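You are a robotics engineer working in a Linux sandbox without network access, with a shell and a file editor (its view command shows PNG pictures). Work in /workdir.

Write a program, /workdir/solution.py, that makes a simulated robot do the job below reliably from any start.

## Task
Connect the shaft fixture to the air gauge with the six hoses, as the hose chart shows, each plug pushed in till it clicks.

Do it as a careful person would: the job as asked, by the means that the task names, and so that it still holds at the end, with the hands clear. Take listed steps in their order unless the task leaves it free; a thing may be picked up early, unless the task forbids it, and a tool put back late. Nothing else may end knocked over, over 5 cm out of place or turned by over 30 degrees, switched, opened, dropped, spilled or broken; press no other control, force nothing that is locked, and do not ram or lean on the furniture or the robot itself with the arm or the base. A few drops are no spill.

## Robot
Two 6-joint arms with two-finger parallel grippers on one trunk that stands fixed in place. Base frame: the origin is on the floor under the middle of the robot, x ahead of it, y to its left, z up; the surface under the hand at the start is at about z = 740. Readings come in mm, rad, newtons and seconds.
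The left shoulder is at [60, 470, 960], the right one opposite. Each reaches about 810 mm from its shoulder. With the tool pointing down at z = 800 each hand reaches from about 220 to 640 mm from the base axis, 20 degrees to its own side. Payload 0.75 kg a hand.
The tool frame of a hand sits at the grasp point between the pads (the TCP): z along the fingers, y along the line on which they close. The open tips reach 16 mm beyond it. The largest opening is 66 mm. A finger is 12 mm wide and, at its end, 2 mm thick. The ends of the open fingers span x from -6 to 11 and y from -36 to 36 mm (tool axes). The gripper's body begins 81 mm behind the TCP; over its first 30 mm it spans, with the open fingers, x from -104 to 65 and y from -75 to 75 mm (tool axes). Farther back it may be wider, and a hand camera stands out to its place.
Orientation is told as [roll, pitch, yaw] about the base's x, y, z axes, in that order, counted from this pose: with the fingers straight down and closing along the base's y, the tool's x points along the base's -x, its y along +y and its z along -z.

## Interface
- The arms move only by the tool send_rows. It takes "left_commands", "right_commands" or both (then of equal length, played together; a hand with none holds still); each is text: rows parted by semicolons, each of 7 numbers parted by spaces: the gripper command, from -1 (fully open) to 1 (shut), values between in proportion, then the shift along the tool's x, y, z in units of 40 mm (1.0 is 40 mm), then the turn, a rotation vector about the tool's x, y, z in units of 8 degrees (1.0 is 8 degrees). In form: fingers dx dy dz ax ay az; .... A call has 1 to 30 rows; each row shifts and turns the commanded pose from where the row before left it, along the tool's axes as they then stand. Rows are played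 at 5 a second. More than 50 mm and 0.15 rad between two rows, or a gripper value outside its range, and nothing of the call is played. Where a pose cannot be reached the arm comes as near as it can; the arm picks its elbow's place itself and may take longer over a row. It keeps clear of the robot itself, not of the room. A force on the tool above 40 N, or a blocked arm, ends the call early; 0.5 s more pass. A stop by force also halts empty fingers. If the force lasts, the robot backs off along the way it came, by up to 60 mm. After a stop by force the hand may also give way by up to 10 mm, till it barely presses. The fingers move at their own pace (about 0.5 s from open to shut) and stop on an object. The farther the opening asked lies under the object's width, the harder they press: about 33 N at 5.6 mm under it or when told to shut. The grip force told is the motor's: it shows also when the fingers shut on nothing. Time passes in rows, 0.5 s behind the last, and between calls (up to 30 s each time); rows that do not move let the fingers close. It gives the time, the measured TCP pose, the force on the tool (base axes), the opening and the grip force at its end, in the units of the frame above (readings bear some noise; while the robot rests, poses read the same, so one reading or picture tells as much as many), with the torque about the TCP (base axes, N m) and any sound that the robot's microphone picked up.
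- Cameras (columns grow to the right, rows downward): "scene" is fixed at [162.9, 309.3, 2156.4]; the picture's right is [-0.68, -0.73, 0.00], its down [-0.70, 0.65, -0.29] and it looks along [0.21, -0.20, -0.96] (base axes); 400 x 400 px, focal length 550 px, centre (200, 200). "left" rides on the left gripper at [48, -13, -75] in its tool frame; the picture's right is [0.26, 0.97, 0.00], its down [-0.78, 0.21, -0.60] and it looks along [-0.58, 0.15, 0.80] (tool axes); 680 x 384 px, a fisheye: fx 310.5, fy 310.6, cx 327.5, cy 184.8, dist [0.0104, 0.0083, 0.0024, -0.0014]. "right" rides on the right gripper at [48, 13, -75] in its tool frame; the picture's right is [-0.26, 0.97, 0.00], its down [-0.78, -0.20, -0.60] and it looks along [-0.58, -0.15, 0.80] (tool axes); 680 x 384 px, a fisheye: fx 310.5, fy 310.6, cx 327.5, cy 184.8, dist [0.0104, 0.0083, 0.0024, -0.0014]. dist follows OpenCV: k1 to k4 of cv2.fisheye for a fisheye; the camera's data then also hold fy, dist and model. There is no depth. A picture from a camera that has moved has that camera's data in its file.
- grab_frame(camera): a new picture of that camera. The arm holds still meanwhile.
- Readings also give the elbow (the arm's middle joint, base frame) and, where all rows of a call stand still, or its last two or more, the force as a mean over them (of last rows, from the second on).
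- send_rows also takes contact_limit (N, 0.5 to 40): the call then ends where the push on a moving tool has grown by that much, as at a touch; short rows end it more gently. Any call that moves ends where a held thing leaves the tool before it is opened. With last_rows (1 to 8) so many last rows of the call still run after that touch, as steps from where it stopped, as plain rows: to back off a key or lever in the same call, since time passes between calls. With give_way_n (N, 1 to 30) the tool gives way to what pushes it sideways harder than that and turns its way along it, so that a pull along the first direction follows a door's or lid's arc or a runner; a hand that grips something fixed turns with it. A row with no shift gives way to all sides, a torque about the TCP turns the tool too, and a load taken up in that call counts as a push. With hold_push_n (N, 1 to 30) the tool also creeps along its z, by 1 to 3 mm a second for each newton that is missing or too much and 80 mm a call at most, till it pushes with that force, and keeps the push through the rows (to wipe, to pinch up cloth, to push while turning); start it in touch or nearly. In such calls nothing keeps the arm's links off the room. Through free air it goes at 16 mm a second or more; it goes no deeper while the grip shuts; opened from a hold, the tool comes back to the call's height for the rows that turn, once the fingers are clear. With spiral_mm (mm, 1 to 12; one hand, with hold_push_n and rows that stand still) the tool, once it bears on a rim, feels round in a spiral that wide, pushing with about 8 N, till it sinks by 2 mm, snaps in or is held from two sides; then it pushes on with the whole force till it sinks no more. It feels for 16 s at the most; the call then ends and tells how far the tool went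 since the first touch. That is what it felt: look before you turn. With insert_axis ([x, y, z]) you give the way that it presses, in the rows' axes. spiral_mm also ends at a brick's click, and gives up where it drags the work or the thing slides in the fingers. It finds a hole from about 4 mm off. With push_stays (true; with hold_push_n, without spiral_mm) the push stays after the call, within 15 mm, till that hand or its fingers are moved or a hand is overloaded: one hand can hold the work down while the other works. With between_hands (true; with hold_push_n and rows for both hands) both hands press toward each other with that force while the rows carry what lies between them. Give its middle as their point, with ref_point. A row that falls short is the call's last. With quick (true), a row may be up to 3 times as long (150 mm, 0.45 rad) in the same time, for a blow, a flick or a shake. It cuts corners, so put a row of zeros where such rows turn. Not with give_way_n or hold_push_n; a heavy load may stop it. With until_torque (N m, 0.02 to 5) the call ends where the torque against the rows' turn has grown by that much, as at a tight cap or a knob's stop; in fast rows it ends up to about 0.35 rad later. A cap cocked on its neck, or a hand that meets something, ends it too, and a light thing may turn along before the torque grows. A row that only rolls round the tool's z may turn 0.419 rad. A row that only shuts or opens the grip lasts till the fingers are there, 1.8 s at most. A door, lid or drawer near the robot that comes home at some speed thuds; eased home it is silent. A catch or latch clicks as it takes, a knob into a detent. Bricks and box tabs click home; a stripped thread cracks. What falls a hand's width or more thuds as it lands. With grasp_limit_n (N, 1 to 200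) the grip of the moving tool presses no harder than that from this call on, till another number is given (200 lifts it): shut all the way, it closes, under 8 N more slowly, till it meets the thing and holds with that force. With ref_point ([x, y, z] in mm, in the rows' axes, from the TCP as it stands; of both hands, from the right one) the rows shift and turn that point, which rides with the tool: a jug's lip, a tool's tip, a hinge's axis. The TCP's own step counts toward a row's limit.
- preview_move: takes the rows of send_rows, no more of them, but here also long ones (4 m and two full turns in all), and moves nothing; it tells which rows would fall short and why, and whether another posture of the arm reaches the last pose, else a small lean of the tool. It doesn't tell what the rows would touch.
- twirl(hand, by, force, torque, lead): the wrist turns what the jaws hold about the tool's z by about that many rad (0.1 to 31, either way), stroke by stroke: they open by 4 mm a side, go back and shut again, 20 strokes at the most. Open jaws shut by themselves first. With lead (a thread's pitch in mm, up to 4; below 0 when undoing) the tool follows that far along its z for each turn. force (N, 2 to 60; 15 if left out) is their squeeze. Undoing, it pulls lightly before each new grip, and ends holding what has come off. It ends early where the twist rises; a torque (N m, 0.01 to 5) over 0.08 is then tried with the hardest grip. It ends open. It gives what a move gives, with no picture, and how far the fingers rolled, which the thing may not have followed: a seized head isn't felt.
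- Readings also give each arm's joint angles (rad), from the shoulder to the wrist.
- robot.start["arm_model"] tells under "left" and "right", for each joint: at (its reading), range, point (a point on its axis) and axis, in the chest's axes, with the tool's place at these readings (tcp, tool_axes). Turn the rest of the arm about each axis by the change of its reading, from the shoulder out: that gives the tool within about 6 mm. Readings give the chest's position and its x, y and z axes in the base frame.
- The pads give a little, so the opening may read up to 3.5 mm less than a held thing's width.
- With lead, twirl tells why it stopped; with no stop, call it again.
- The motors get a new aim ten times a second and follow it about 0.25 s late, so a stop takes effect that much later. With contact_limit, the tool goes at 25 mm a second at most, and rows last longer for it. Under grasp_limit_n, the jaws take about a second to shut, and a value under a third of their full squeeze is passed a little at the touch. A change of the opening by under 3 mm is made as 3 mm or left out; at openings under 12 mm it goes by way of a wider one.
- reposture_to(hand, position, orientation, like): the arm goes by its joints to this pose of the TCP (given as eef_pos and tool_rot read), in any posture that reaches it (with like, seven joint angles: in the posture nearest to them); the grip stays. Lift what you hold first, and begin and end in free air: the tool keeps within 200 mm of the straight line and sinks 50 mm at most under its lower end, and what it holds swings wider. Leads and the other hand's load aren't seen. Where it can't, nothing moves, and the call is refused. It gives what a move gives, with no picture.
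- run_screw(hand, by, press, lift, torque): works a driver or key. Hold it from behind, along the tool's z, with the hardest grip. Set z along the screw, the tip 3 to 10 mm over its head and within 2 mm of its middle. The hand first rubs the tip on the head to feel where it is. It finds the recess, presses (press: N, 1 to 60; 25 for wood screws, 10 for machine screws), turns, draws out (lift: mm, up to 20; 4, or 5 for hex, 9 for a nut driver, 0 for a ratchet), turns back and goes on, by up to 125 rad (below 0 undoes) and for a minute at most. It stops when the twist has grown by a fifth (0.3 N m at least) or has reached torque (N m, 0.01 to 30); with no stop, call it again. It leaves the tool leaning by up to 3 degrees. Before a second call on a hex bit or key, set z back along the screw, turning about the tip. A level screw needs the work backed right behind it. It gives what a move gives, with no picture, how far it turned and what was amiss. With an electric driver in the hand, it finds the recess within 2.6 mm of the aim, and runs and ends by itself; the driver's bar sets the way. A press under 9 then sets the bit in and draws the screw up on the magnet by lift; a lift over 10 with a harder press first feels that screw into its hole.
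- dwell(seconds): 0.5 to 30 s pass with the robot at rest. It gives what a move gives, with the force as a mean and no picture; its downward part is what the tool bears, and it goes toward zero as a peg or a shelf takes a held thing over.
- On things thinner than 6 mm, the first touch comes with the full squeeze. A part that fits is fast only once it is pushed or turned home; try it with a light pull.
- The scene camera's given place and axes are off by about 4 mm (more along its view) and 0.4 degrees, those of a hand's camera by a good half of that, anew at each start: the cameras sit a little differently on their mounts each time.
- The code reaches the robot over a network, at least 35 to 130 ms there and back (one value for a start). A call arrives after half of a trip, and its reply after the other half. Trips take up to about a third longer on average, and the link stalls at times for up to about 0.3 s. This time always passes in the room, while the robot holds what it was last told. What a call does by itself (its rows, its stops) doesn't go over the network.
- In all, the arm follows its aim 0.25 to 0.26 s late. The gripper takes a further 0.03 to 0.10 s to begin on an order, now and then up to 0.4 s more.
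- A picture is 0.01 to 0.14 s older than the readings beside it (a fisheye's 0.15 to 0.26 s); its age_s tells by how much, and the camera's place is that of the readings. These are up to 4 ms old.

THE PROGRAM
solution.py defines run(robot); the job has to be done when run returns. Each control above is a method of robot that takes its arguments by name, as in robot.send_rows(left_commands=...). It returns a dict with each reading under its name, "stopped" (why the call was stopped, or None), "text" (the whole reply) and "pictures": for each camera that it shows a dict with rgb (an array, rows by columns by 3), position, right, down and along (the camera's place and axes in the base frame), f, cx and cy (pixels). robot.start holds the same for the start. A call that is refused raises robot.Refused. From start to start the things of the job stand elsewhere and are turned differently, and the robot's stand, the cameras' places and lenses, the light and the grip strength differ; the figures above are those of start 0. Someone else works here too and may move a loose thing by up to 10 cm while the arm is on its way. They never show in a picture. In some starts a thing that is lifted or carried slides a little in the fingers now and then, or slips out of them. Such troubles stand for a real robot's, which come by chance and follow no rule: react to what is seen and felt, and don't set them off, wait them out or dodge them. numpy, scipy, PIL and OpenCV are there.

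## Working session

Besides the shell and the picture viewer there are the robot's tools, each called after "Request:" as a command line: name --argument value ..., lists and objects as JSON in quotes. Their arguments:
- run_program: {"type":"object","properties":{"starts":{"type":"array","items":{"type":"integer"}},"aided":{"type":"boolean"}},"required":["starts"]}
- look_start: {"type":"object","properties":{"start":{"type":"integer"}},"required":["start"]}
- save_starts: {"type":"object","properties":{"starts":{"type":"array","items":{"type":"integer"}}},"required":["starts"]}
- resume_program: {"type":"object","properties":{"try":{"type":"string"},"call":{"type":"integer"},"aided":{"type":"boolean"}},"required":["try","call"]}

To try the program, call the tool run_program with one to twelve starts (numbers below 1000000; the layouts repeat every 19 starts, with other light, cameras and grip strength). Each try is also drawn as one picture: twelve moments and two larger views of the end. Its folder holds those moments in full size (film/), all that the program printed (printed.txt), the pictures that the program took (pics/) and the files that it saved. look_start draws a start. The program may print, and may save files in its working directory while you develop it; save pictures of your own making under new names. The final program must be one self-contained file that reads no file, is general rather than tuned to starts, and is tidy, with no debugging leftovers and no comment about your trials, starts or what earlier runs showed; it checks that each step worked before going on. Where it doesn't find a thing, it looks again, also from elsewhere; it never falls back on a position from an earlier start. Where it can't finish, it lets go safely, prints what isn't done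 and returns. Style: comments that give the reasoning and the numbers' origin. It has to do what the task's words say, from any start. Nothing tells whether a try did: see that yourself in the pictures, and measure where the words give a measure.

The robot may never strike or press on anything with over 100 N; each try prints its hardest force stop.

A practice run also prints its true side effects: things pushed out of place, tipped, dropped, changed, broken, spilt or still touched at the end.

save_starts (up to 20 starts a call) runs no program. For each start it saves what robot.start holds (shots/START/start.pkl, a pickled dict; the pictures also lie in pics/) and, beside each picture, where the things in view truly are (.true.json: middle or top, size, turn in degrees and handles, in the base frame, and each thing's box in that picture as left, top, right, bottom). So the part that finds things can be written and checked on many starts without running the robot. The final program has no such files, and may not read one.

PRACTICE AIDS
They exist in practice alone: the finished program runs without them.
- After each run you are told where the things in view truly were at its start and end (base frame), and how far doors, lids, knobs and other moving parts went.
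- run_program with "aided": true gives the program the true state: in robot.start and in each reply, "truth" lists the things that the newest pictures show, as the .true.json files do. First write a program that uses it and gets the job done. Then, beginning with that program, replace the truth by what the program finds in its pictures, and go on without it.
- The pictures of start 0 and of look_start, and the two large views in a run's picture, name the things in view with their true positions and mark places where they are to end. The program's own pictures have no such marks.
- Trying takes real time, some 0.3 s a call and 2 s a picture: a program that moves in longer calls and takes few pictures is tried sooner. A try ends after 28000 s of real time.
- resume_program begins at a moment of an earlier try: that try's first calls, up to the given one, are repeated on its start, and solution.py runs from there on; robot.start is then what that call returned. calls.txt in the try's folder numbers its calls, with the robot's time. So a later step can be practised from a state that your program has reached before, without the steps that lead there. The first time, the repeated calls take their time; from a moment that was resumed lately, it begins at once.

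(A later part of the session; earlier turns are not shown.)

View /workdir/v/a.png

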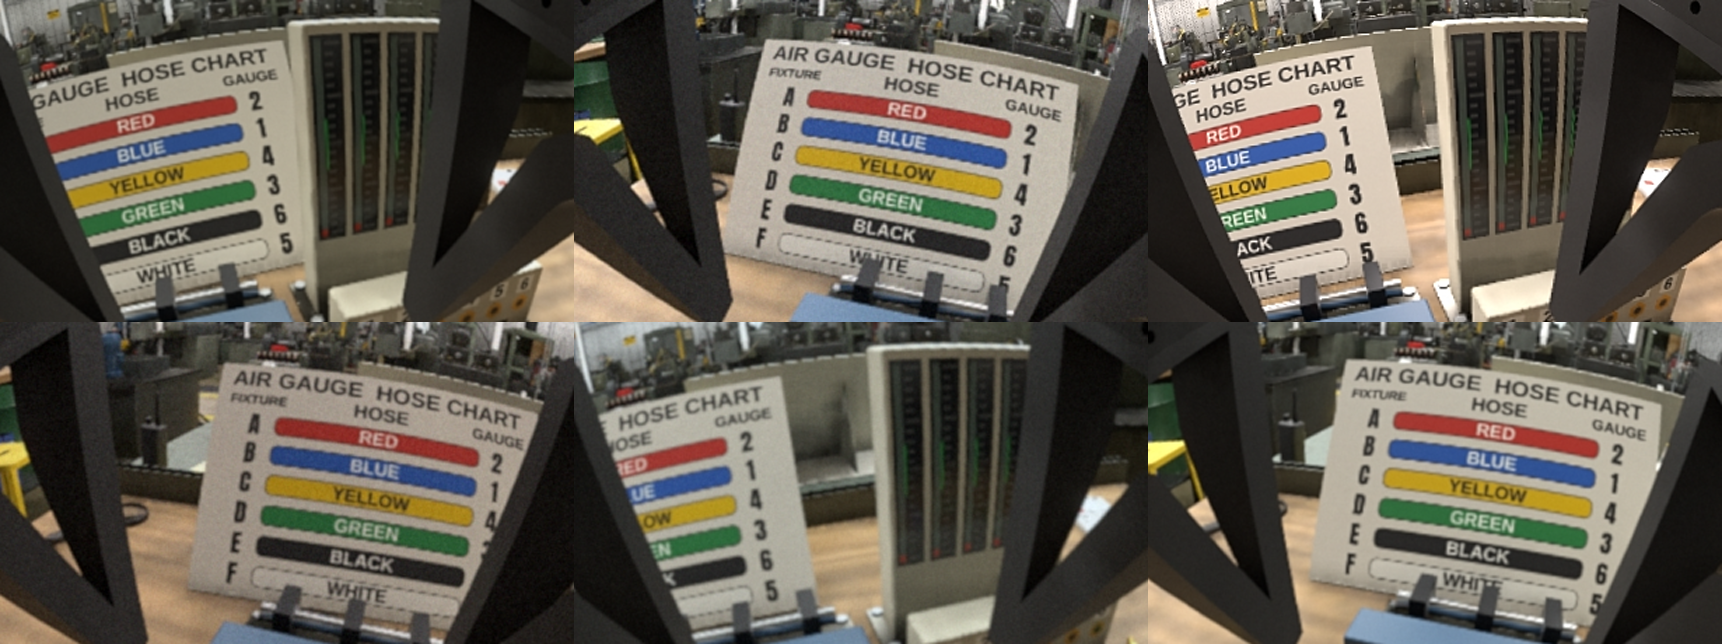

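```bash
cd /workdir; wc -l src/*.py; cat src/60_job.py
```

```text
  159 src/10_base.py
  141 src/15_shapes.py
  287 src/20_survey.py
  206 src/25_plugs.py
  205 src/30_arm.py
   70 src/35_setup.py
  136 src/40_grasp.py
  128 src/45_insert.py
  345 src/50_handling.py
  198 src/60_job.py
 1875 total
def relay_place(side):
    """Where the arm of this side hands a plug over: both reach it, the taker with some to spare."""
    return np.array([425.0, -35.0 * side, BENCH_Z + PLUG_RADIUS])


def left_and_right(plugs):
    """A hose's ends as they lie when one looks along its plugs."""
    ahead = unit(plugs[0].R[:, 0] + plugs[1].R[:, 0] + [0.3, 0, 0])
    return sorted(plugs, key=lambda plug: np.cross(plug.p, ahead)[2])


class Job(Handling):
    """What to do in which order."""

    def __init__(self, robot):
        super().__init__(Rig(robot))
        self.chart = {}         # colour -> its socket on the fixture and on the gauge

    def prepare(self):
        for arm in self.arms:
            arm.set_aim(arm.solve(*parked(arm)))
        for arm in self.arms:
            self.use(arm)
            anchor_camera(arm)
            survey_blocks(arm, ((330, 200, 860), (330, 40, 860)))
            for x, y in ((400, 330), (430, 200), (380, 40)):
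                self.travel((np.array([x, arm.side * y, 980.0]), tool_axes(0.0)), rest=3)
                self.scan()
        self.chart = {c: (("fixture", i), ("gauge", n - 1)) for i, (c, n) in enumerate(zip(COLOURS, (2, 1, 4, 3, 6, 5)))}

    def empty(self, colour):
        return [socket for socket in self.chart[colour] if socket not in self.survey.filled]

    # ---- the order of the hoses

    def future_loop(self, colour):
        """Points along the V in which a hose will lie once both its ends are plugged in."""
        straight = 34.0
        a, b = (self.survey.socket(*socket) for socket in self.chart[colour])
        inward = self.survey.block("fixture")[1]
        a, b = a - 36 * inward, b - 36 * inward
        sag = np.sqrt(max(0.0, (HOSE_LENGTH / 2 - straight) ** 2 - np.linalg.norm(a - b) ** 2 / 4))
        corners = np.array([a, a - straight * inward, (a + b) / 2 - (straight + sag) * inward, b - straight * inward, b])
        return np.linspace(corners[:-1], corners[1:], 20).reshape(-1, 3)

    def needed_places(self, colour):
        """Where the fingers will have to go down for this hose."""
        plugs = self.known(colour, len(self.empty(colour)))
        places = [plug.p for plug in plugs]
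        ends = zip(left_and_right(plugs) if len(plugs) == 2 else plugs, self.empty(colour))
        return places + [relay_place(np.sign(plug.p[1] - self.survey.socket(*socket)[1])) for plug, socket in ends
                         if not any(grasp_for_socket(arm, plug, socket) for arm in self.takers(socket))]

    def next_hose(self, colours):
        """The first of the order in which plugged hoses cover the least of what is still to be
        gripped; other things equal, the hoses that lie nearest to their sockets come first."""
        loops = {colour: self.future_loop(colour) for colour in colours}
        places = {colour: self.needed_places(colour) for colour in colours}

        def gap(place, colour):
            return np.linalg.norm((loops[colour] - place)[:, :2], axis=1).min()

        far = {colour: max([abs(place[1] - loops[colour][:, 1].mean()) for place in places[colour]], default=1e3)
               for colour in colours}
        cost = {(first, later): sum(ramp(-gap(place, first), -50, -15) for place in places[later])
                + 0.3 * ramp(far[first] - far[later], 0, 200)
                for first, later in itertools.permutations(colours, 2)}
        order = min(itertools.permutations(colours), key=lambda order: sum(map(cost.get, itertools.combinations(order, 2))))
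        log("note", "order", [c[:3] for c in order], round(sum(map(cost.get, itertools.combinations(order, 2))), 1))
        return order[0]

    # ---- one hose

    def next_end(self, colour, plugs):
        """Which plug goes into which socket next. The hoses are stiff and bent to a U, and curl
        up over their neighbours unless the left end goes to the left socket. One that lies wholly
        beyond its sockets can't be dragged in that way, though, without burying its other end."""
        empty = self.empty(colour)
        if len(plugs) < 2:
            return plugs[0], min(empty, key=lambda socket: np.linalg.norm(self.survey.socket(*socket) - plugs[0].p))
        left, right = left_and_right(plugs)
        left_socket, right_socket = sorted(empty, key=lambda socket: -self.survey.socket(*socket)[1])
        left_y, right_y = self.survey.socket(*left_socket)[1], self.survey.socket(*right_socket)[1]
        if left.p[1] < right_y - 60:
            return left, right_socket
        one_arm = set(self.takers(left_socket)) & set(self.takers(right_socket))
        nearer = abs(right.p[1] - right_y) < abs(left.p[1] - left_y)
        if right.p[1] > left_y + 20 or (one_arm and nearer and left.p[1] > right_y + 10):
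            return right, right_socket
        return left, left_socket

    def advance(self, colour, stuck):
        """Plug in one end of a hose, or else lay it where the arm for its socket can take it."""
        plugs = self.search(colour, len(self.empty(colour)))
        if not plugs:
            raise Setback(f"no {colour} plug is in sight")
        plug, socket = self.next_end(colour, plugs)
        log("note", label(socket), plug.p[:2].round().astype(int).tolist(), round(np.degrees(plug.yaw)))
        if stuck:
            return self.tug(plug)
        for arm in self.takers(socket):
            if grasp_for_socket(arm, plug, socket, slack=16):
                self.pick(arm, plug, lambda plug: grasp_for_socket(arm, plug, socket))
                return self.insert(socket, colour)
        others = [other.p for other in plugs if other is not plug]
        others += [self.survey.socket(*other) for other in self.chart[colour] if other in self.survey.filled]
        self.relay(plug, socket, others[0][1] if others else plug.p[1])

    def relay(self, plug, socket, tail_y):
        takers = self.takers(socket)
        givers = sorted(self.arms, key=lambda arm: (arm not in takers, -arm.side * plug.p[1]))
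        giver = next((arm for arm in givers if any_grasp(arm, plug, slack=16)), None)
        if giver is None:
            return self.tug(plug)
        wish = relay_place(giver.side)
        if giver in takers:
            wish[1] = giver.side * np.clip(giver.side * plug.p[1], 40, 350)
        self.use(giver)
        bench = self.look_at(wish + [0, 30 * giver.side, 0], height=240)
        hold = Hold.between(any_grasp(giver, plug), plug)

        def heading_at(p):
            """Once let go, a plug swings to point away from its hose's other end: by about
            13 degrees for each 100 mm between them, give or take 25."""
            return np.clip(0.0022 * (p[1] - tail_y), -0.7, 0.7)

        def risk(p, yaw):
            settled = [Plug(p + [0, shift * giver.side, 0], plug_axes(yaw + swing), plug.colour)
                       for shift, swing in ((0, 0), (20, 0), (0, 0.4), (0, -0.4))]
            return 1.5 * sum(not any(arm.reaches(*grasp_pose(other, lean, 0), 18) for arm in takers for lean in (0.33, 0.5))
                             for other in settled)

        for p, yaw in bench.spots(wish, heading_at, risk):
            laid = self.heading_to_put(giver, hold, p, yaw)
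            if laid is not None and any(grasp_for_socket(arm, Plug(p, plug_axes(yaw), plug.colour), socket, 20) for arm in takers):
                self.pick(giver, plug, lambda plug: any_grasp(giver, plug))
                return self.put_down(p, laid, plug.colour)
        raise Setback(f"there is no place to hand over the {plug.colour} plug")

    def secure(self, socket):
        """Make sure of a plugged socket. A plug that hasn't clicked rests only 2 to 4 mm short,
        too little to be sure of in a picture; so it has to have clicked, and to be seen in place."""
        for attempt in range(4):
            depth = self.depth_in(socket)
            if depth == 0:
                self.haunts[self.survey.filled.pop(socket)] = self.survey.socket(*socket) - [70, 0, 0]
                self.clicked.discard(socket)
                raise Setback(f"socket {label(socket)} is empty")
            if socket in self.clicked and (depth is None or depth > Insertion.SEATED - 5.5 or attempt):
                return
            if attempt < 3:
                takers = self.takers(socket)
                self.seat(takers[attempt % len(takers)], socket, min(depth or 10, 10.5))
        raise Setback(f"the plug in socket {label(socket)} does not click")

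    def attempt(self, colour, step, *arguments):
        try:
            step(*arguments)
            return True
        except Setback as trouble:
            log("SETBACK", trouble)
            try:
                self.recover(colour)
            except Setback as trouble:
                log("SETBACK in recovery", trouble)
            return False

    def connect(self, colour):
        """Plug in both ends of a hose; after two setbacks in a row, shift the plug by its hose."""
        setbacks = 0
        for _ in range(10):
            empty = self.empty(colour)
            if not empty:
                return
            log("=====", colour)
            checkpoint(self)
            setbacks = 0 if self.attempt(colour, self.advance, colour, setbacks % 3 == 2) else setbacks + 1
            for socket in empty:
                if socket in self.survey.filled:
                    self.attempt(colour, self.secure, socket)

    def undone(self):
        return [socket for sockets in self.chart.values() for socket in sockets if socket not in self.clicked]

    def work(self):
        """All hoses, then a look at all sockets, since later work may have pulled a plug out."""
        for _ in range(3):
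            todo = [colour for colour in self.chart if self.empty(colour)]
            while todo:
                colour = self.next_hose(todo)
                self.connect(colour)
                todo.remove(colour)
            log("=====", "check")
            checkpoint(self)
            for socket, colour in sorted(self.survey.filled.items()):
                self.attempt(colour, self.secure, socket)
            if not self.undone():
                return
```

```bash
cd /workdir; cat src/50_handling.py
```

```text
def is_near(a, b, mm, degrees):
    return np.linalg.norm(a[0] - b[0]) < mm and np.linalg.norm(rotvec(a[1].T @ b[1])) < np.radians(degrees)


class Handling:
    """Finding plugs, picking them up, putting them down and plugging them in."""
    LOOK_BACK = 75.0        # from this far before a grasp, the camera sees the plug clear of the fingers

    def __init__(self, rig):
        self.rig, self.survey, self.arms = rig, rig.survey, list(rig.arms.values())
        self.active = None      # the arm at work
        self.hold = None        # how it holds a plug, if it does
        self.origin = None      # that plug as it lay, and the view of the bench there
        self.loose = []         # the plugs on the bench, as last seen
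        self.haunts = {}        # colour -> where such a plug was last missed or lost
        self.clicked = set()    # sockets
        self.doubts = []        # a socket for each time that a plug was refused for its colour
        self.looks = 0

    # ---- getting about

    def use(self, arm):
        """One arm works at a time; the other waits at its own side."""
        if self.active not in (None, arm):
            self.active.opening = WIDE_OPEN
            self.travel(parked(self.active))
        self.active = arm

    def travel(self, goal, rest=1):
        """Up, across and down; where a block or a plug is in the way, back from it first."""
        arm, hold, obstacles = self.active, self.hold, self.survey.obstacles()
        here = arm.pose()
        load = () if hold is None else hold.p + np.concatenate([part.corners for part in PLUG]) @ hold.R.T

        def room(pose):
            return clearance(pose, max(arm.opening, PICK_OPENING), obstacles, load)

        def via(pose, x, z):
            return np.array([min(pose[0][0], x), pose[0][1], max(pose[0][2], z)]), pose[1]

        enough = min(8, room(here) - 1, room(goal) - 1)
        for low in (CARRY_Z, min(CARRY_Z, here[0][2] + 8)):
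            for x in (np.inf, 480, 450, 420, 380):
                way = [via(here, np.inf, low), via(here, x, low), via(here, x, CARRY_Z),
                       via(goal, x, CARRY_Z), via(goal, np.inf, CARRY_Z), goal]
                way = [b for a, b in zip([here] + way, way) if b is goal or not is_near(a, b, 2, 1)]
                steps = [pose for a, b in zip([here] + way, way) for pose in poses_between(a, b, 15)]
                if min(arm.chain.stretch(*pose) for pose in steps) > 2 and min(map(room, steps)) >= enough:
                    return arm.move(*way, step=35 if hold is None else 22, rest=rest, free=hold is None)
        raise Setback("there is no clear way")

    def takers(self, socket):
        """The arms that can push a plug into this socket, the one that does it more easily first."""
        rolls = {arm: socket_roll(arm, socket, Hold.nominal(25)) for arm in self.arms if socket[0] in arm.blocks}
        return sorted((arm for arm in rolls if rolls[arm] is not None), key=lambda arm: (abs(rolls[arm]), arm.side))

    # ---- finding plugs

    def scan(self):
        """Look, and bring the list of loose plugs up to date."""
        bench = BenchMap(self.active.look(), self.survey)
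        found, unseen = bench.plugs(), []
        for old in self.loose:
            same = [new for new in found if np.linalg.norm(new.p - old.p) < 10 + 15 * (new.colour == old.colour)]
            if not same and bench.shows(old):
                # A shadow, or a hose across it, spoils a plug's colours but leaves most of its edges.
                again = bench.refine(old.p, old.yaw)
                if again.strength > 0.6 and np.linalg.norm(again.p - old.p) < 10:
                    again.colour, again.likeness = old.colour, old.likeness
                    found.append(again)
                    continue
            if same and same[0].likeness < old.likeness:
                same[0].colour, same[0].likeness = old.colour, old.likeness
            elif not same and bench.shows_plainly(old):
                self.haunts[old.colour] = old.p
            elif not same:
                unseen.append(old)
        self.loose = found + unseen
        log("scan", [(P.colour[:3], *P.p[:2].round().astype(int).tolist(), round(np.degrees(P.yaw)), round(float(P.quality), 2)) for P in found])
        return bench, found

    def look_at(self, place, height=190):
        """Look down on a place, or as near to it as an arm gets; each time from a little
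        elsewhere, so that no finger or glare hides the same spot twice."""
        if self.active.side * place[1] < -45:
            self.use(next(arm for arm in self.arms if arm is not self.active))
        arm, self.looks = self.active, self.looks + 1
        p = np.array([place[0] - 45, place[1], BENCH_Z + height]) + [10, 20, 0] * heading(2.4 * self.looks)
        inward = unit([300, arm.side * 250, p[2]] - p)
        for pose in [(p + back * inward, tool_axes(0.0)) for back in range(0, 300, 10)]:
            if arm.reaches(*pose) and clearance(pose, WIDE_OPEN, self.survey.obstacles()) > 15:
                break
        arm.opening = WIDE_OPEN
        self.travel(pose, rest=3)
        return self.scan()[0]

    def known(self, colour, count):
        return sorted((plug for plug in self.loose if plug.colour == colour),
                      key=lambda plug: (not plug.fresh, -plug.quality))[:count]

    def search(self, colour, count):
        """A fresh sight of so many loose plugs of a colour: first where they were, then ever
        farther from there."""
        places = [plug.p for plug in self.known(colour, count) if not plug.fresh]
        if colour in self.haunts:
            places += [self.haunts[colour]] * 2
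        last = places[0] if places else self.active.pose()[0]
        sweep = np.r_[lattice((460, 340), range(-390, 400, 130)), lattice((560,), (-420, 250)), lattice((240,), (-200, 0, 200))]
        for place in places + sorted(sweep, key=lambda place: np.linalg.norm((place - last)[:2])):
            if sum(plug.fresh for plug in self.known(colour, count)) == count:
                break
            self.look_at(place)
        return self.known(colour, count)

    def disturb(self):
        for plug in self.loose:
            plug.fresh = False

    # ---- picking up and putting down

    def approach(self, plug, plan):
        """Go before a plug and look again till the hand stands right for it as it now lies."""
        arm, pose = self.active, plan(plug)
        arm.opening = WIDE_OPEN
        for _ in range(4):
            self.travel(backed_off(pose, self.LOOK_BACK), rest=3)
            bench, found = self.scan()
            same = [new for new in found if new.colour == plug.colour and np.linalg.norm(new.p - plug.p) < 40]
            if not same:
                self.haunts[plug.colour] = plug.p
                self.loose = [old for old in self.loose if old is not plug]
                raise Setback(f"the {plug.colour} plug is not where it was")
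            plug = min(same, key=lambda new: np.linalg.norm(new.p - plug.p))
            pose = plan(plug)
            if pose is None:
                raise Setback(f"the {plug.colour} plug has moved out of reach")
            if is_near(arm.pose(), backed_off(pose, self.LOOK_BACK), 15, 12):
                break
        return bench, plug, pose

    def close_on(self, pose, crowded):
        """The fingers come down shut and open just over the thing, which sweeps aside hoses that
        hang there. Beside a hose that lies against it they open less, so as to land between the two."""
        arm = self.active
        arm.grip(2.0, rest=2)
        for attempt in range(3):
            arm.move(backed_off(pose, 39), step=15, free=not attempt)
            for distance in (30, 22):
                arm.creep(backed_off(pose, distance))
            trace("above", arm, err=arm.pose()[0] - backed_off(pose, 22)[0], crowded=int(crowded))
            if is_near(arm.pose(), backed_off(pose, 22), 1.7 if crowded else 2.2, 3):
                break
        arm.grip(19.0 if crowded else PICK_OPENING)
        self.disturb()
        arm.creep(backed_off(pose, -1.0), rows=6, free=False)
        trace("down", arm, err=arm.pose()[0] - pose[0])
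        if arm.pose()[0][2] > pose[0][2] + 2:
            arm.press(pose, pose[0], -4 * UP)
            arm.press(pose, pose[0], 0 * UP, shake=False)
            trace("pressed", arm, err=arm.pose()[0] - pose[0])
        before = arm.pose()
        arm.grip(0.0, rest=5)
        trace("shut", arm, err=arm.pose()[0] - pose[0])
        return (before[0] + arm.pose()[0]) / 2, arm.pose()[1]

    def drag(self, shifts):
        """Move just over the bench, by the first of these shifts for which there is room."""
        arm, obstacles = self.active, self.survey.obstacles()
        p, R = arm.pose()
        for shift in shifts:
            poses = [(p + 6 * UP + share * shift, R) for share in (0.2, 0.6, 1.0)]
            if all(arm.reaches(*pose, 5) and clearance(pose, PICK_OPENING, obstacles) > 2 for pose in poses):
                return arm.move(poses[0], poses[-1], step=12, rest=0, free=False)

    def pick(self, arm, plug, plan):
        """Take a plug off the bench; plan(plug) gives the grasp."""
        self.use(arm)
        bench, plug, pose = self.approach(plug, plan)
        log("grasp", plug.p.round(1), round(np.degrees(plug.yaw)), round(np.degrees(np.arcsin(plug.R[2, 0]))), round(float(plug.quality), 2))
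        self.origin, self.haunts[plug.colour] = (plug, bench), plug.p
        hold = Hold.between(self.close_on(pose, bench.is_crowded(plug)), plug)
        self.loose = [old for old in self.loose if old is not plug]
        if not self.has_plug():
            raise Setback(f"the fingers did not close on the {plug.colour} plug")
        # Shutting turns and shifts the plug till it lies flat in the middle between the pads.
        axis = unit(hold.R[:, 0] * [1, 0, 1])
        self.hold = Hold(hold.p * [1, 0, 1], np.c_[axis, [0, 1, 0], np.cross(axis, [0, 1, 0])])
        # Lifted at once, its nose would hook a hose that hangs over it.
        self.drag(np.outer((-40, -30), heading(plug.yaw)))

    def has_plug(self):
        """A hexagon reads 12.8 mm across its flats and 14.6 across its corners."""
        return self.active.opening == 0 and 11.5 < self.active.reading("width") < 16

    def tug(self, plug):
        """Draw a plug that can't be gripped out by its hose."""
        bench = self.look_at(plug.p - [45, 0, 0], height=220)
        stretches = [(length, Plug(p - GRIP_POINT * heading(yaw), plug_axes(yaw), plug.colour))
                     for length, p, yaw in bench.follow_hose(plug)]
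        for length, stretch in sorted(stretches, key=lambda option: option[0] + 100 * bench.is_crowded(option[1])):
            for arm in sorted(self.arms, key=lambda arm: -arm.side * stretch.p[1]):
                pose = any_grasp(arm, stretch, slack=14)
                if pose is None:
                    continue
                self.use(arm)
                self.travel(backed_off(pose, 55))
                log("note", "tug", stretch.p[:2].round().astype(int).tolist(), round(np.degrees(stretch.yaw)))
                self.close_on(pose, bench.is_crowded(stretch))
                if not 2 < arm.reading("width") < 11.5:
                    raise Setback(f"the fingers did not close on the {plug.colour} hose")
                self.drag(self.tugs(plug, stretch, HOSE_LENGTH - length))
                return self.let_go(PICK_OPENING)
        raise Setback(f"the {plug.colour} hose is out of reach")

    def tugs(self, plug, stretch, rest):
        """Shifts of a gripped stretch of hose that leave the rest of it slack, the best first.
        The hose may push its plug forward again, so that should not be in line with a plugged socket."""
        mouths = [(self.survey.socket(*socket), colour) for socket, colour in self.survey.filled.items()]
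        shifts = [-length * heading(way) for way in np.radians(range(-60, 61, 15)) for length in (100, 70, 40)]
        shifts = [shift for shift in shifts if all(np.linalg.norm(stretch.p + shift - mouth) < rest - 20
                                                   for mouth, colour in mouths if colour == plug.colour)]
        return sorted(shifts, key=lambda shift: 0.3 * shift[0] + 0.1 * shift @ stretch.R[:, 0]
                      - min([45] + [abs(plug.p[1] + shift[1] - mouth[1]) for mouth, _ in mouths]))

    def heading_to_put(self, arm, hold, p, yaw):
        """The nearest heading at which the arm can lay a plug down at p, or None."""
        for twist in np.radians([0, 15, -15, 30, -30, 45, -45, 60, -60, 90, -90]):
            pose = hold.tool_pose(p, yaw + twist)
            if all(arm.reaches(*pose) for pose in (pose, backed_off(pose, self.LOOK_BACK))) and arm.turns_back(*pose) \
                    and clearance(pose, WIDE_OPEN, self.survey.obstacles(), [hold.p + PLUG_TIP * hold.R[:, 0]]) > 8:
                return yaw + twist
        return None

    def put_down(self, p, yaw, colour):
        """The fingers open wide: the hose swings the plug round, which would wedge it in a narrow gap."""
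        arm, pose = self.active, self.hold.tool_pose(p, yaw)
        self.haunts[colour] = p
        self.travel((pose[0] + 15 * UP, pose[1]))
        arm.move((pose[0] - 1.0 * UP, pose[1]), step=8, free=False)
        trace("put", arm, err=arm.pose()[0] - pose[0], at=p, yaw=np.degrees(yaw))
        self.let_go(55.0)
        self.scan()

    def let_go(self, opening):
        arm, self.hold = self.active, None
        arm.grip(opening, rest=4)
        arm.move(backed_off(arm.pose(), 45), step=15, rest=0, free=False)
        arm.opening = WIDE_OPEN
        arm.move(backed_off(arm.pose(), self.LOOK_BACK - 40), step=20, rest=3)
        self.disturb()

    # ---- plugging in

    def insert(self, socket, colour):
        """Plug in what the hand holds. Held by its hexagon, a plug slides from about 27 N on."""
        way = Insertion(self.active, self.hold, socket)
        self.travel(way.standoff(), rest=3)
        self.haunts[colour] = self.survey.socket(*socket) - [70, 0, 0]
        clicks = self.rig.clicks
        try:
            seen = way.inspect()
            log("colour", seen, colour)
            if seen != colour and self.doubts.count(socket) < 3:
                self.doubts.append(socket)
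                raise Setback(f"the plug in the hand does not look {colour}")
            way.enter()
            way.push_home((17, 20, 23, 25, 27, 29), slide=3.5)
        except Setback as trouble:
            log("note", trouble)
            if self.has_plug() and way.tip()[0] < 5:
                self.hold = way.hold
                way.withdraw()
                raise
        self.survey.filled[socket] = colour
        if self.rig.clicks > clicks:
            self.clicked.add(socket)
        trace("done" if socket in self.clicked else "NOCLICK", self.active, socket=label(socket))
        self.let_go(PICK_OPENING)

    def seat(self, arm, socket, depth):
        """Push a plug home by its boot, where the fingers bear on a cone and can't slide off."""
        self.use(arm)
        way, clicks = Insertion(arm, Hold.nominal(25, point=-25, z=8), socket), self.rig.clicks
        arm.opening = 22.0
        self.travel(backed_off(way.pose(depth - 5), 36), rest=2)
        for back in (24, 12, 0):
            arm.creep(backed_off(way.pose(depth - 5), back), free=back > 12)
        arm.creep(way.pose(depth), free=False)
        arm.grip(0.0, rest=5)
        trace("boot", arm, tip=way.tip())
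        try:
            if 6.5 < arm.reading("width") < 16:
                way.push_home((9, 15, 20, 24, 27, 30, 32, 34), slide=12)
        finally:
            if self.rig.clicks > clicks:
                self.clicked.add(socket)
            trace("done" if socket in self.clicked else "NOCLICK", arm, socket=label(socket))
            self.let_go(22.0)

    def depth_in(self, socket):
        """Look at a socket, from either side if need be: how deep its plug is in. Gives 0 if it
        is empty, and None if hoses hide it."""
        takers = self.takers(socket)
        self.use(self.active if self.active in takers else takers[0])
        arm, (mouth, inward) = self.active, (self.survey.socket(*socket), self.survey.block(socket[0])[1])
        arm.opening = WIDE_OPEN
        for back, aside in ((95, 13), (75, 35), (75, -5)):
            pose = mouth - back * inward + [0, arm.side * aside, 75], tool_axes(0.0)
            if not arm.reaches(*pose):
                pose = pose[0], tool_axes(np.radians(12))
            self.travel(pose, rest=3)
            view = arm.look()
            if self.survey.measure(view, *socket, 3) is not None:
                return 0.0
            depth, strength = plug_depth(view, self.survey, socket)
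            trace("depth", arm, socket=label(socket), depth=depth, strength=strength)
            if strength > 0.6:
                return depth
        return None

    def recover(self, colour):
        """After a setback: put down what the hand still holds, and get it clear."""
        arm = self.active
        if self.hold is not None and self.has_plug():
            plug, bench = self.origin
            try:
                for p, yaw in bench.spots(plug.p, lambda p: np.clip(plug.yaw, -0.7, 0.7)):
                    yaw = self.heading_to_put(arm, self.hold, p, yaw)
                    if yaw is not None:
                        return self.put_down(p, yaw, colour)
            except Setback as trouble:
                log("SETBACK in recover", trouble)
        if self.hold is not None:
            self.haunts[colour] = arm.pose()[0]
        self.hold = None
        self.disturb()
        if arm.opening < WIDE_OPEN:
            arm.grip(max(arm.opening, PICK_OPENING if arm.pose()[0][2] > BENCH_Z + 35 else 45.0))
        p, R = arm.pose()
        if p[2] < CARRY_Z:
            arm.back_off((CARRY_Z - p[2]) / max(-R[2, 2], 0.5))
        arm.opening = WIDE_OPEN
        if not wrist_is_bent(arm.q, 0.1) or not arm.turns_back(*arm.pose()):
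            arm.back_off(60)
            arm.set_aim(arm.solve(*parked(arm)))
```

```bash
cd /workdir; cat src/25_plugs.py
```

```text
COLOURS = ("red", "blue", "yellow", "green", "black", "white")


def ramp(value, low, high):
    return np.clip((value - low) / (high - low), 0, 1)


def colour_shares(tint):
    """How much (0 to 1) a tint looks like each of COLOURS. The ramps lie in the gaps between
    the clusters that these colours form against the wooden bench."""
    r, g, b = np.moveaxis(tint, -1, 0)
    light, cool = (r + g + b) / 3, b - (r + g) / 2
    red = ramp(r - g + 0.4 * np.minimum(b - g, 0), 0.15, 0.35)
    blue = ramp(b - g, 0.33, 0.5)
    green = ramp(g - r - np.maximum(b - g, 0), 0.2, 0.4)
    plain = 1 - np.maximum(np.maximum(red, blue), green)
    return np.stack([red, blue, plain * ramp(g - b, 0.12, 0.35), green,
                     plain * ramp(cool - 0.15 * light, 0.05, 0.17) * ramp(-light, 0.1, 0.35),
                     plain * ramp(cool, 0.06, 0.18) * ramp(light, -0.15, 0.1)], -1)


class Plug:
    """A plug: its middle, its axes (x toward the tip), its hose's colour, and how well the
    picture's edges and colours bore it out."""

    def __init__(self, p, R, colour, strength=0.0, likeness=0.0):
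        self.p, self.R, self.colour = p, R, colour
        self.strength, self.likeness, self.quality = strength, likeness, strength + likeness / 4
        self.fresh = True       # seen since anything was last moved

    @property
    def yaw(self):
        return np.arctan2(self.R[1, 0], self.R[0, 0])

    def overlaps(self, other):
        mine, its = (plug.p + np.outer(np.arange(-18, 19, 6), plug.R[:, 0]) for plug in (self, other))
        return np.linalg.norm(mine[:, None] - its, axis=-1).min() < 8


def plug_axes(yaw, rise=0.0, spin=0.0):
    return turn([0, 0, yaw]) @ turn([0, -rise, 0]) @ turn([spin, 0, 0])


def resting_height(rise):
    """Of a plug's middle, when it rests on its tip, its hexagon or its boot."""
    return max(r * np.cos(rise) - x * np.sin(rise) for x, r in ((25, 4), (11, 7), (-13, 7), (-25, 4)))


def lattice(xs, ys, z=0.0):
    return np.array([(x, y, z) for x in xs for y in ys], float)


def masked_median(image, valid, size):
    """Median filter that leaves out the pixels that aren't valid: these are set to black and
    white in turn, like a chess board, and so cancel."""
    board = (np.indices(valid.shape).sum(0) % 2 * 255).astype(np.uint8)
    return cv2.medianBlur(np.where(valid[..., None], image, board[..., None]), size)


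class BenchMap:
    """A view laid flat at the height of a lying plug's axis; rows run along x, columns along y.

    Each pixel's tint is its colour over that of the bare bench round it, as a logarithm: this
    takes out the light's strength and the camera's colour cast.
    """
    # Where to look on a plug and round it, in its own frame.
    HEXAGON = lattice((-10, -4, 2, 8), (-5.5, -3, 0, 3, 5.5))
    NIPPLE = lattice((14, 18, 22), (-1.5, 1.5))
    BOOT = np.r_[lattice((-15.5, -18), (-3.5, 0, 3.5)), lattice((-21, -24), (-1.5, 1.5))]
    HOSE = lattice((-30, -35, -40), (-4, -2, 0, 2, 4))
    BEYOND = lattice((32,), (-9, -6, -3, 0, 3, 6, 9))
    BESIDE = np.r_[lattice((-10, 0, 8), (-13, 13)), lattice((18, 24, -30, -36), (-8, 8))]

    def __init__(self, view, survey):
        self.view = view
        height = view.p[2] - BENCH_Z
        self.step = step = np.clip(height / 220, 0.8, 1.5)
        middle = view.p + unit(view.R[:, 2] * [1, 1, 0]) * 0.5 * height
        middle[2] = BENCH_Z + PLUG_RADIUS
        self.grid = plane_grid(middle, np.array([0, 1.0, 0]), np.array([1.0, 0, 0]), 1.5 * height, 1.3 * height, step)
        coarse = self.grid[1::3, 1::3]
        valid = view.shows(coarse) & ~view.behind_fingers(coarse, 1.0) & (unit(view.p - coarse)[..., 2] > 0.5)
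        for part in survey.obstacles():
            valid[valid] = ~part.hides(view.p, coarse[valid], 1.0)
        self.valid = cv2.resize(valid.astype(np.uint8), self.grid.shape[1::-1], interpolation=cv2.INTER_NEAREST) > 0
        bench = masked_median(view.sample(self.grid), self.valid, 2 * round(30 / step) + 1)
        tint = (view.sample(self.grid, view.log_rgb) - np.log(bench.astype(np.float32) + 15)) * self.valid[..., None]
        self.shares = colour_shares(tint)
        self.yellow = self.shares[..., COLOURS.index("yellow")].copy()
        self.thing = self.shares.max(-1)
        # A face that mirrors the lamp is as good as white.
        glare = ramp(tint.mean(-1), 0.15, 0.3) * (1 - self.shares[..., [0, 1, 3]].max(-1))
        self.brass = np.maximum(np.maximum(self.yellow, glare), self.shares[..., COLOURS.index("white")])
        self.shares[~self.valid] = 0.5
        self.unplugged = [list(survey.filled.values()).count(colour) < 2 for colour in COLOURS]

    def cells(self, points):
        """Row and column at which these points show."""
        eye = self.view.p
        flat = eye + (points - eye) * (self.grid[0, 0, 2] - eye[2]) / (points[..., 2:] - eye[2])
        cells = np.rint((flat - self.grid[0, 0])[..., :2] / self.step).astype(int)
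        return cells[..., 0].clip(0, self.grid.shape[0] - 1), cells[..., 1].clip(0, self.grid.shape[1] - 1)

    def likeness(self, p, axis):
        """How well plugs at the places p (n, 3) with this axis match, and their colours."""
        side = unit(np.cross(p - self.view.p, axis))[:, None]
        hexagon, nipple, boot, hose, beyond, around = (
            self.cells(p[:, None] + part[:, :1] * axis + part[:, 1:2] * side)
            for part in (self.HEXAGON, self.NIPPLE, self.BOOT, self.HOSE, self.BEYOND, self.BESIDE))
        # The hose's colour has to go on behind the boot and must not go on beyond the tip.
        by_hose = self.shares[hose].reshape(len(p), 3, 5, -1).max(2).mean(1)
        by_colour = self.shares[boot].mean(1) * (0.1 + 0.9 * by_hose)
        by_colour *= (1 - 0.8 * self.shares[beyond].max(1)) * self.unplugged
        across = self.brass[hexagon].reshape(len(p), -1, 5).mean(1)
        body = (across.mean(1) + np.minimum(across[:, 0], across[:, -1])) / 2
        body *= (0.7 + 0.3 * self.brass[nipple].mean(1))
        body *= ramp(self.yellow[hexagon].mean(1) + self.yellow[nipple].mean(1), -0.2, 0.2)
        score = np.sqrt(body * by_colour.max(1)) - 0.3 * self.thing[around].mean(1)
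        return score * self.valid[hexagon].mean(1) * self.valid[boot].mean(1) * ramp(self.valid[nipple].mean(1), -1, 1), by_colour.argmax(1)

    def plugs(self):
        """The plugs that lie on the bench in this view."""
        size = (2 * round(5 / self.step) + 1,) * 2
        spots = self.grid[(cv2.blur(self.brass, size) > 0.55) & (np.indices(self.valid.shape) % 2 == 0).all(0)]
        if not len(spots):
            return []
        yaws = np.radians(np.arange(0, 360, 10))
        scores = np.array([self.likeness(spots, heading(yaw))[0] for yaw in yaws])
        tried = []
        while scores.max() > 0.38:
            way, spot = np.unravel_index(scores.argmax(), scores.shape)
            tried.append(self.refine(spots[spot], yaws[way]))
            scores[np.ix_(np.cos(yaws - yaws[way]) > 0.5, np.linalg.norm(spots - spots[spot], axis=1) < 11)] = 0
            scores[:, np.linalg.norm(spots - spots[spot], axis=1) < 11] *= 0.8
        found = []
        for plug in sorted(tried, key=lambda plug: -plug.quality):
            if plug.quality > 0.7 and plug.likeness > 0.3 and not any(plug.overlaps(other) for other in found):
                found.append(plug)
        return found

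    def refine(self, p, yaw):
        """Fit a plug's edges near a place. Most plugs lie flat; one whose hose rests on another
        hose stands on its nose."""
        def fit(rise, height, spread):
            def pose_of(x):
                return x[:3] + resting_height(x[4]) * UP, plug_axes(*x[3:])
            ray = p - self.view.p
            middle = p + ray * (BENCH_Z + resting_height(rise) + height - p[2]) / ray[2]
            x, strength = fit_edges(self.view, lambda p, R: plug_edges(self.view, p, R), pose_of,
                                    [*middle[:2], BENCH_Z + height, yaw, rise, 0], spread)
            middle, R = pose_of(x)
            score, colour = self.likeness(middle[None], R[:, 0])
            return Plug(middle, R, COLOURS[colour[0]], strength, score[0])

        flat = fit(0.0, 0.0, [2.0, 2.0, 0.3, 0.08, 0.02, 0.05])
        if flat.quality > 0.82:
            return flat
        tilted = max((fit(rise, height, [2.5, 2.5, 0.4, 0.12, 0.06, 0.25]) for rise, height in ((-0.15, 0), (-0.35, 0), (0, 6))),
                     key=lambda plug: plug.quality)
        return tilted if tilted.quality > max(flat.quality + 0.05, 0.74) else flat

    def follow_hose(self, plug):
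        """Stretches of a plug's hose, from its boot on and past hoses that cross it: each as the
        length up to there, a point, and the heading toward the plug. A half-hidden plug's own
        heading may be misjudged, so the hose is sought all round it."""
        share = cv2.GaussianBlur(self.shares[..., COLOURS.index(plug.colour)] * self.valid, (0, 0), 2 / self.step)

        def follow(yaw):
            p, stretches = plug.p - 25 * heading(yaw), []
            for length in range(5, 181, 5):
                yaw += max(np.radians(np.arange(-24, 25, 3)), key=lambda bend: share[
                    self.cells(p - np.outer([4, 8, 12, 16, 20], heading(yaw + bend)))].mean() - 0.15 * abs(bend))
                p = p - 5 * heading(yaw)
                if share[self.cells(p)] > 0.4:
                    stretches.append((length, p, yaw))
                elif length > 40 + (stretches[-1][0] if stretches else 0):
                    break
            return stretches
        return max((follow(plug.yaw + twist) for twist in np.radians([0, 30, -30, 60, -60, 90, -90])), key=len)

    def shows(self, plug):
        return self.valid[self.cells(plug.p + self.HEXAGON @ plug.R.T)].all() and np.linalg.norm(self.view.p - plug.p) < 330

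    def shows_plainly(self, plug):
        """From well above, and with nothing of the robot or the blocks in between."""
        outline = plug.p + lattice((-35, 0, 25), (-9, 9)) @ plug.R.T
        return unit(self.view.p - plug.p)[2] > 0.75 and self.valid[self.cells(outline)].all()

    def clutter(self, p, R, points):
        """The share of these points of a plug's frame that isn't bare bench; hidden ones count a little."""
        cells = self.cells(p + points @ R.T)
        return np.maximum(self.thing[cells], 0.3 * ~self.valid[cells]).mean()

    def is_crowded(self, plug):
        """Whether something lies where the open fingers would land."""
        return any(self.clutter(plug.p, plug.R, lattice(range(-12, 4, 3), side * np.array([12, 14, 16]))) > 0.35
                   for side in (-1, 1))

    def spots(self, wish, heading_at, drawback=lambda p, yaw: 0):
        """Places for a plug round a wished one, with their headings: the barest first."""
        around, spots = lattice(range(-40, 36, 5), range(-25, 26, 5)), []
        for p in lattice(*[range(-100, 101, 10)] * 2) + [*wish[:2], BENCH_Z + PLUG_RADIUS]:
            yaw = heading_at(p)
            cost = 60 * self.clutter(p, plug_axes(yaw), around) + np.linalg.norm((p - wish)[:2]) / 50
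            spots.append((cost + drawback(p, yaw), p, yaw))
        return [spot[1:] for spot in sorted(spots, key=lambda spot: spot[0])]
```

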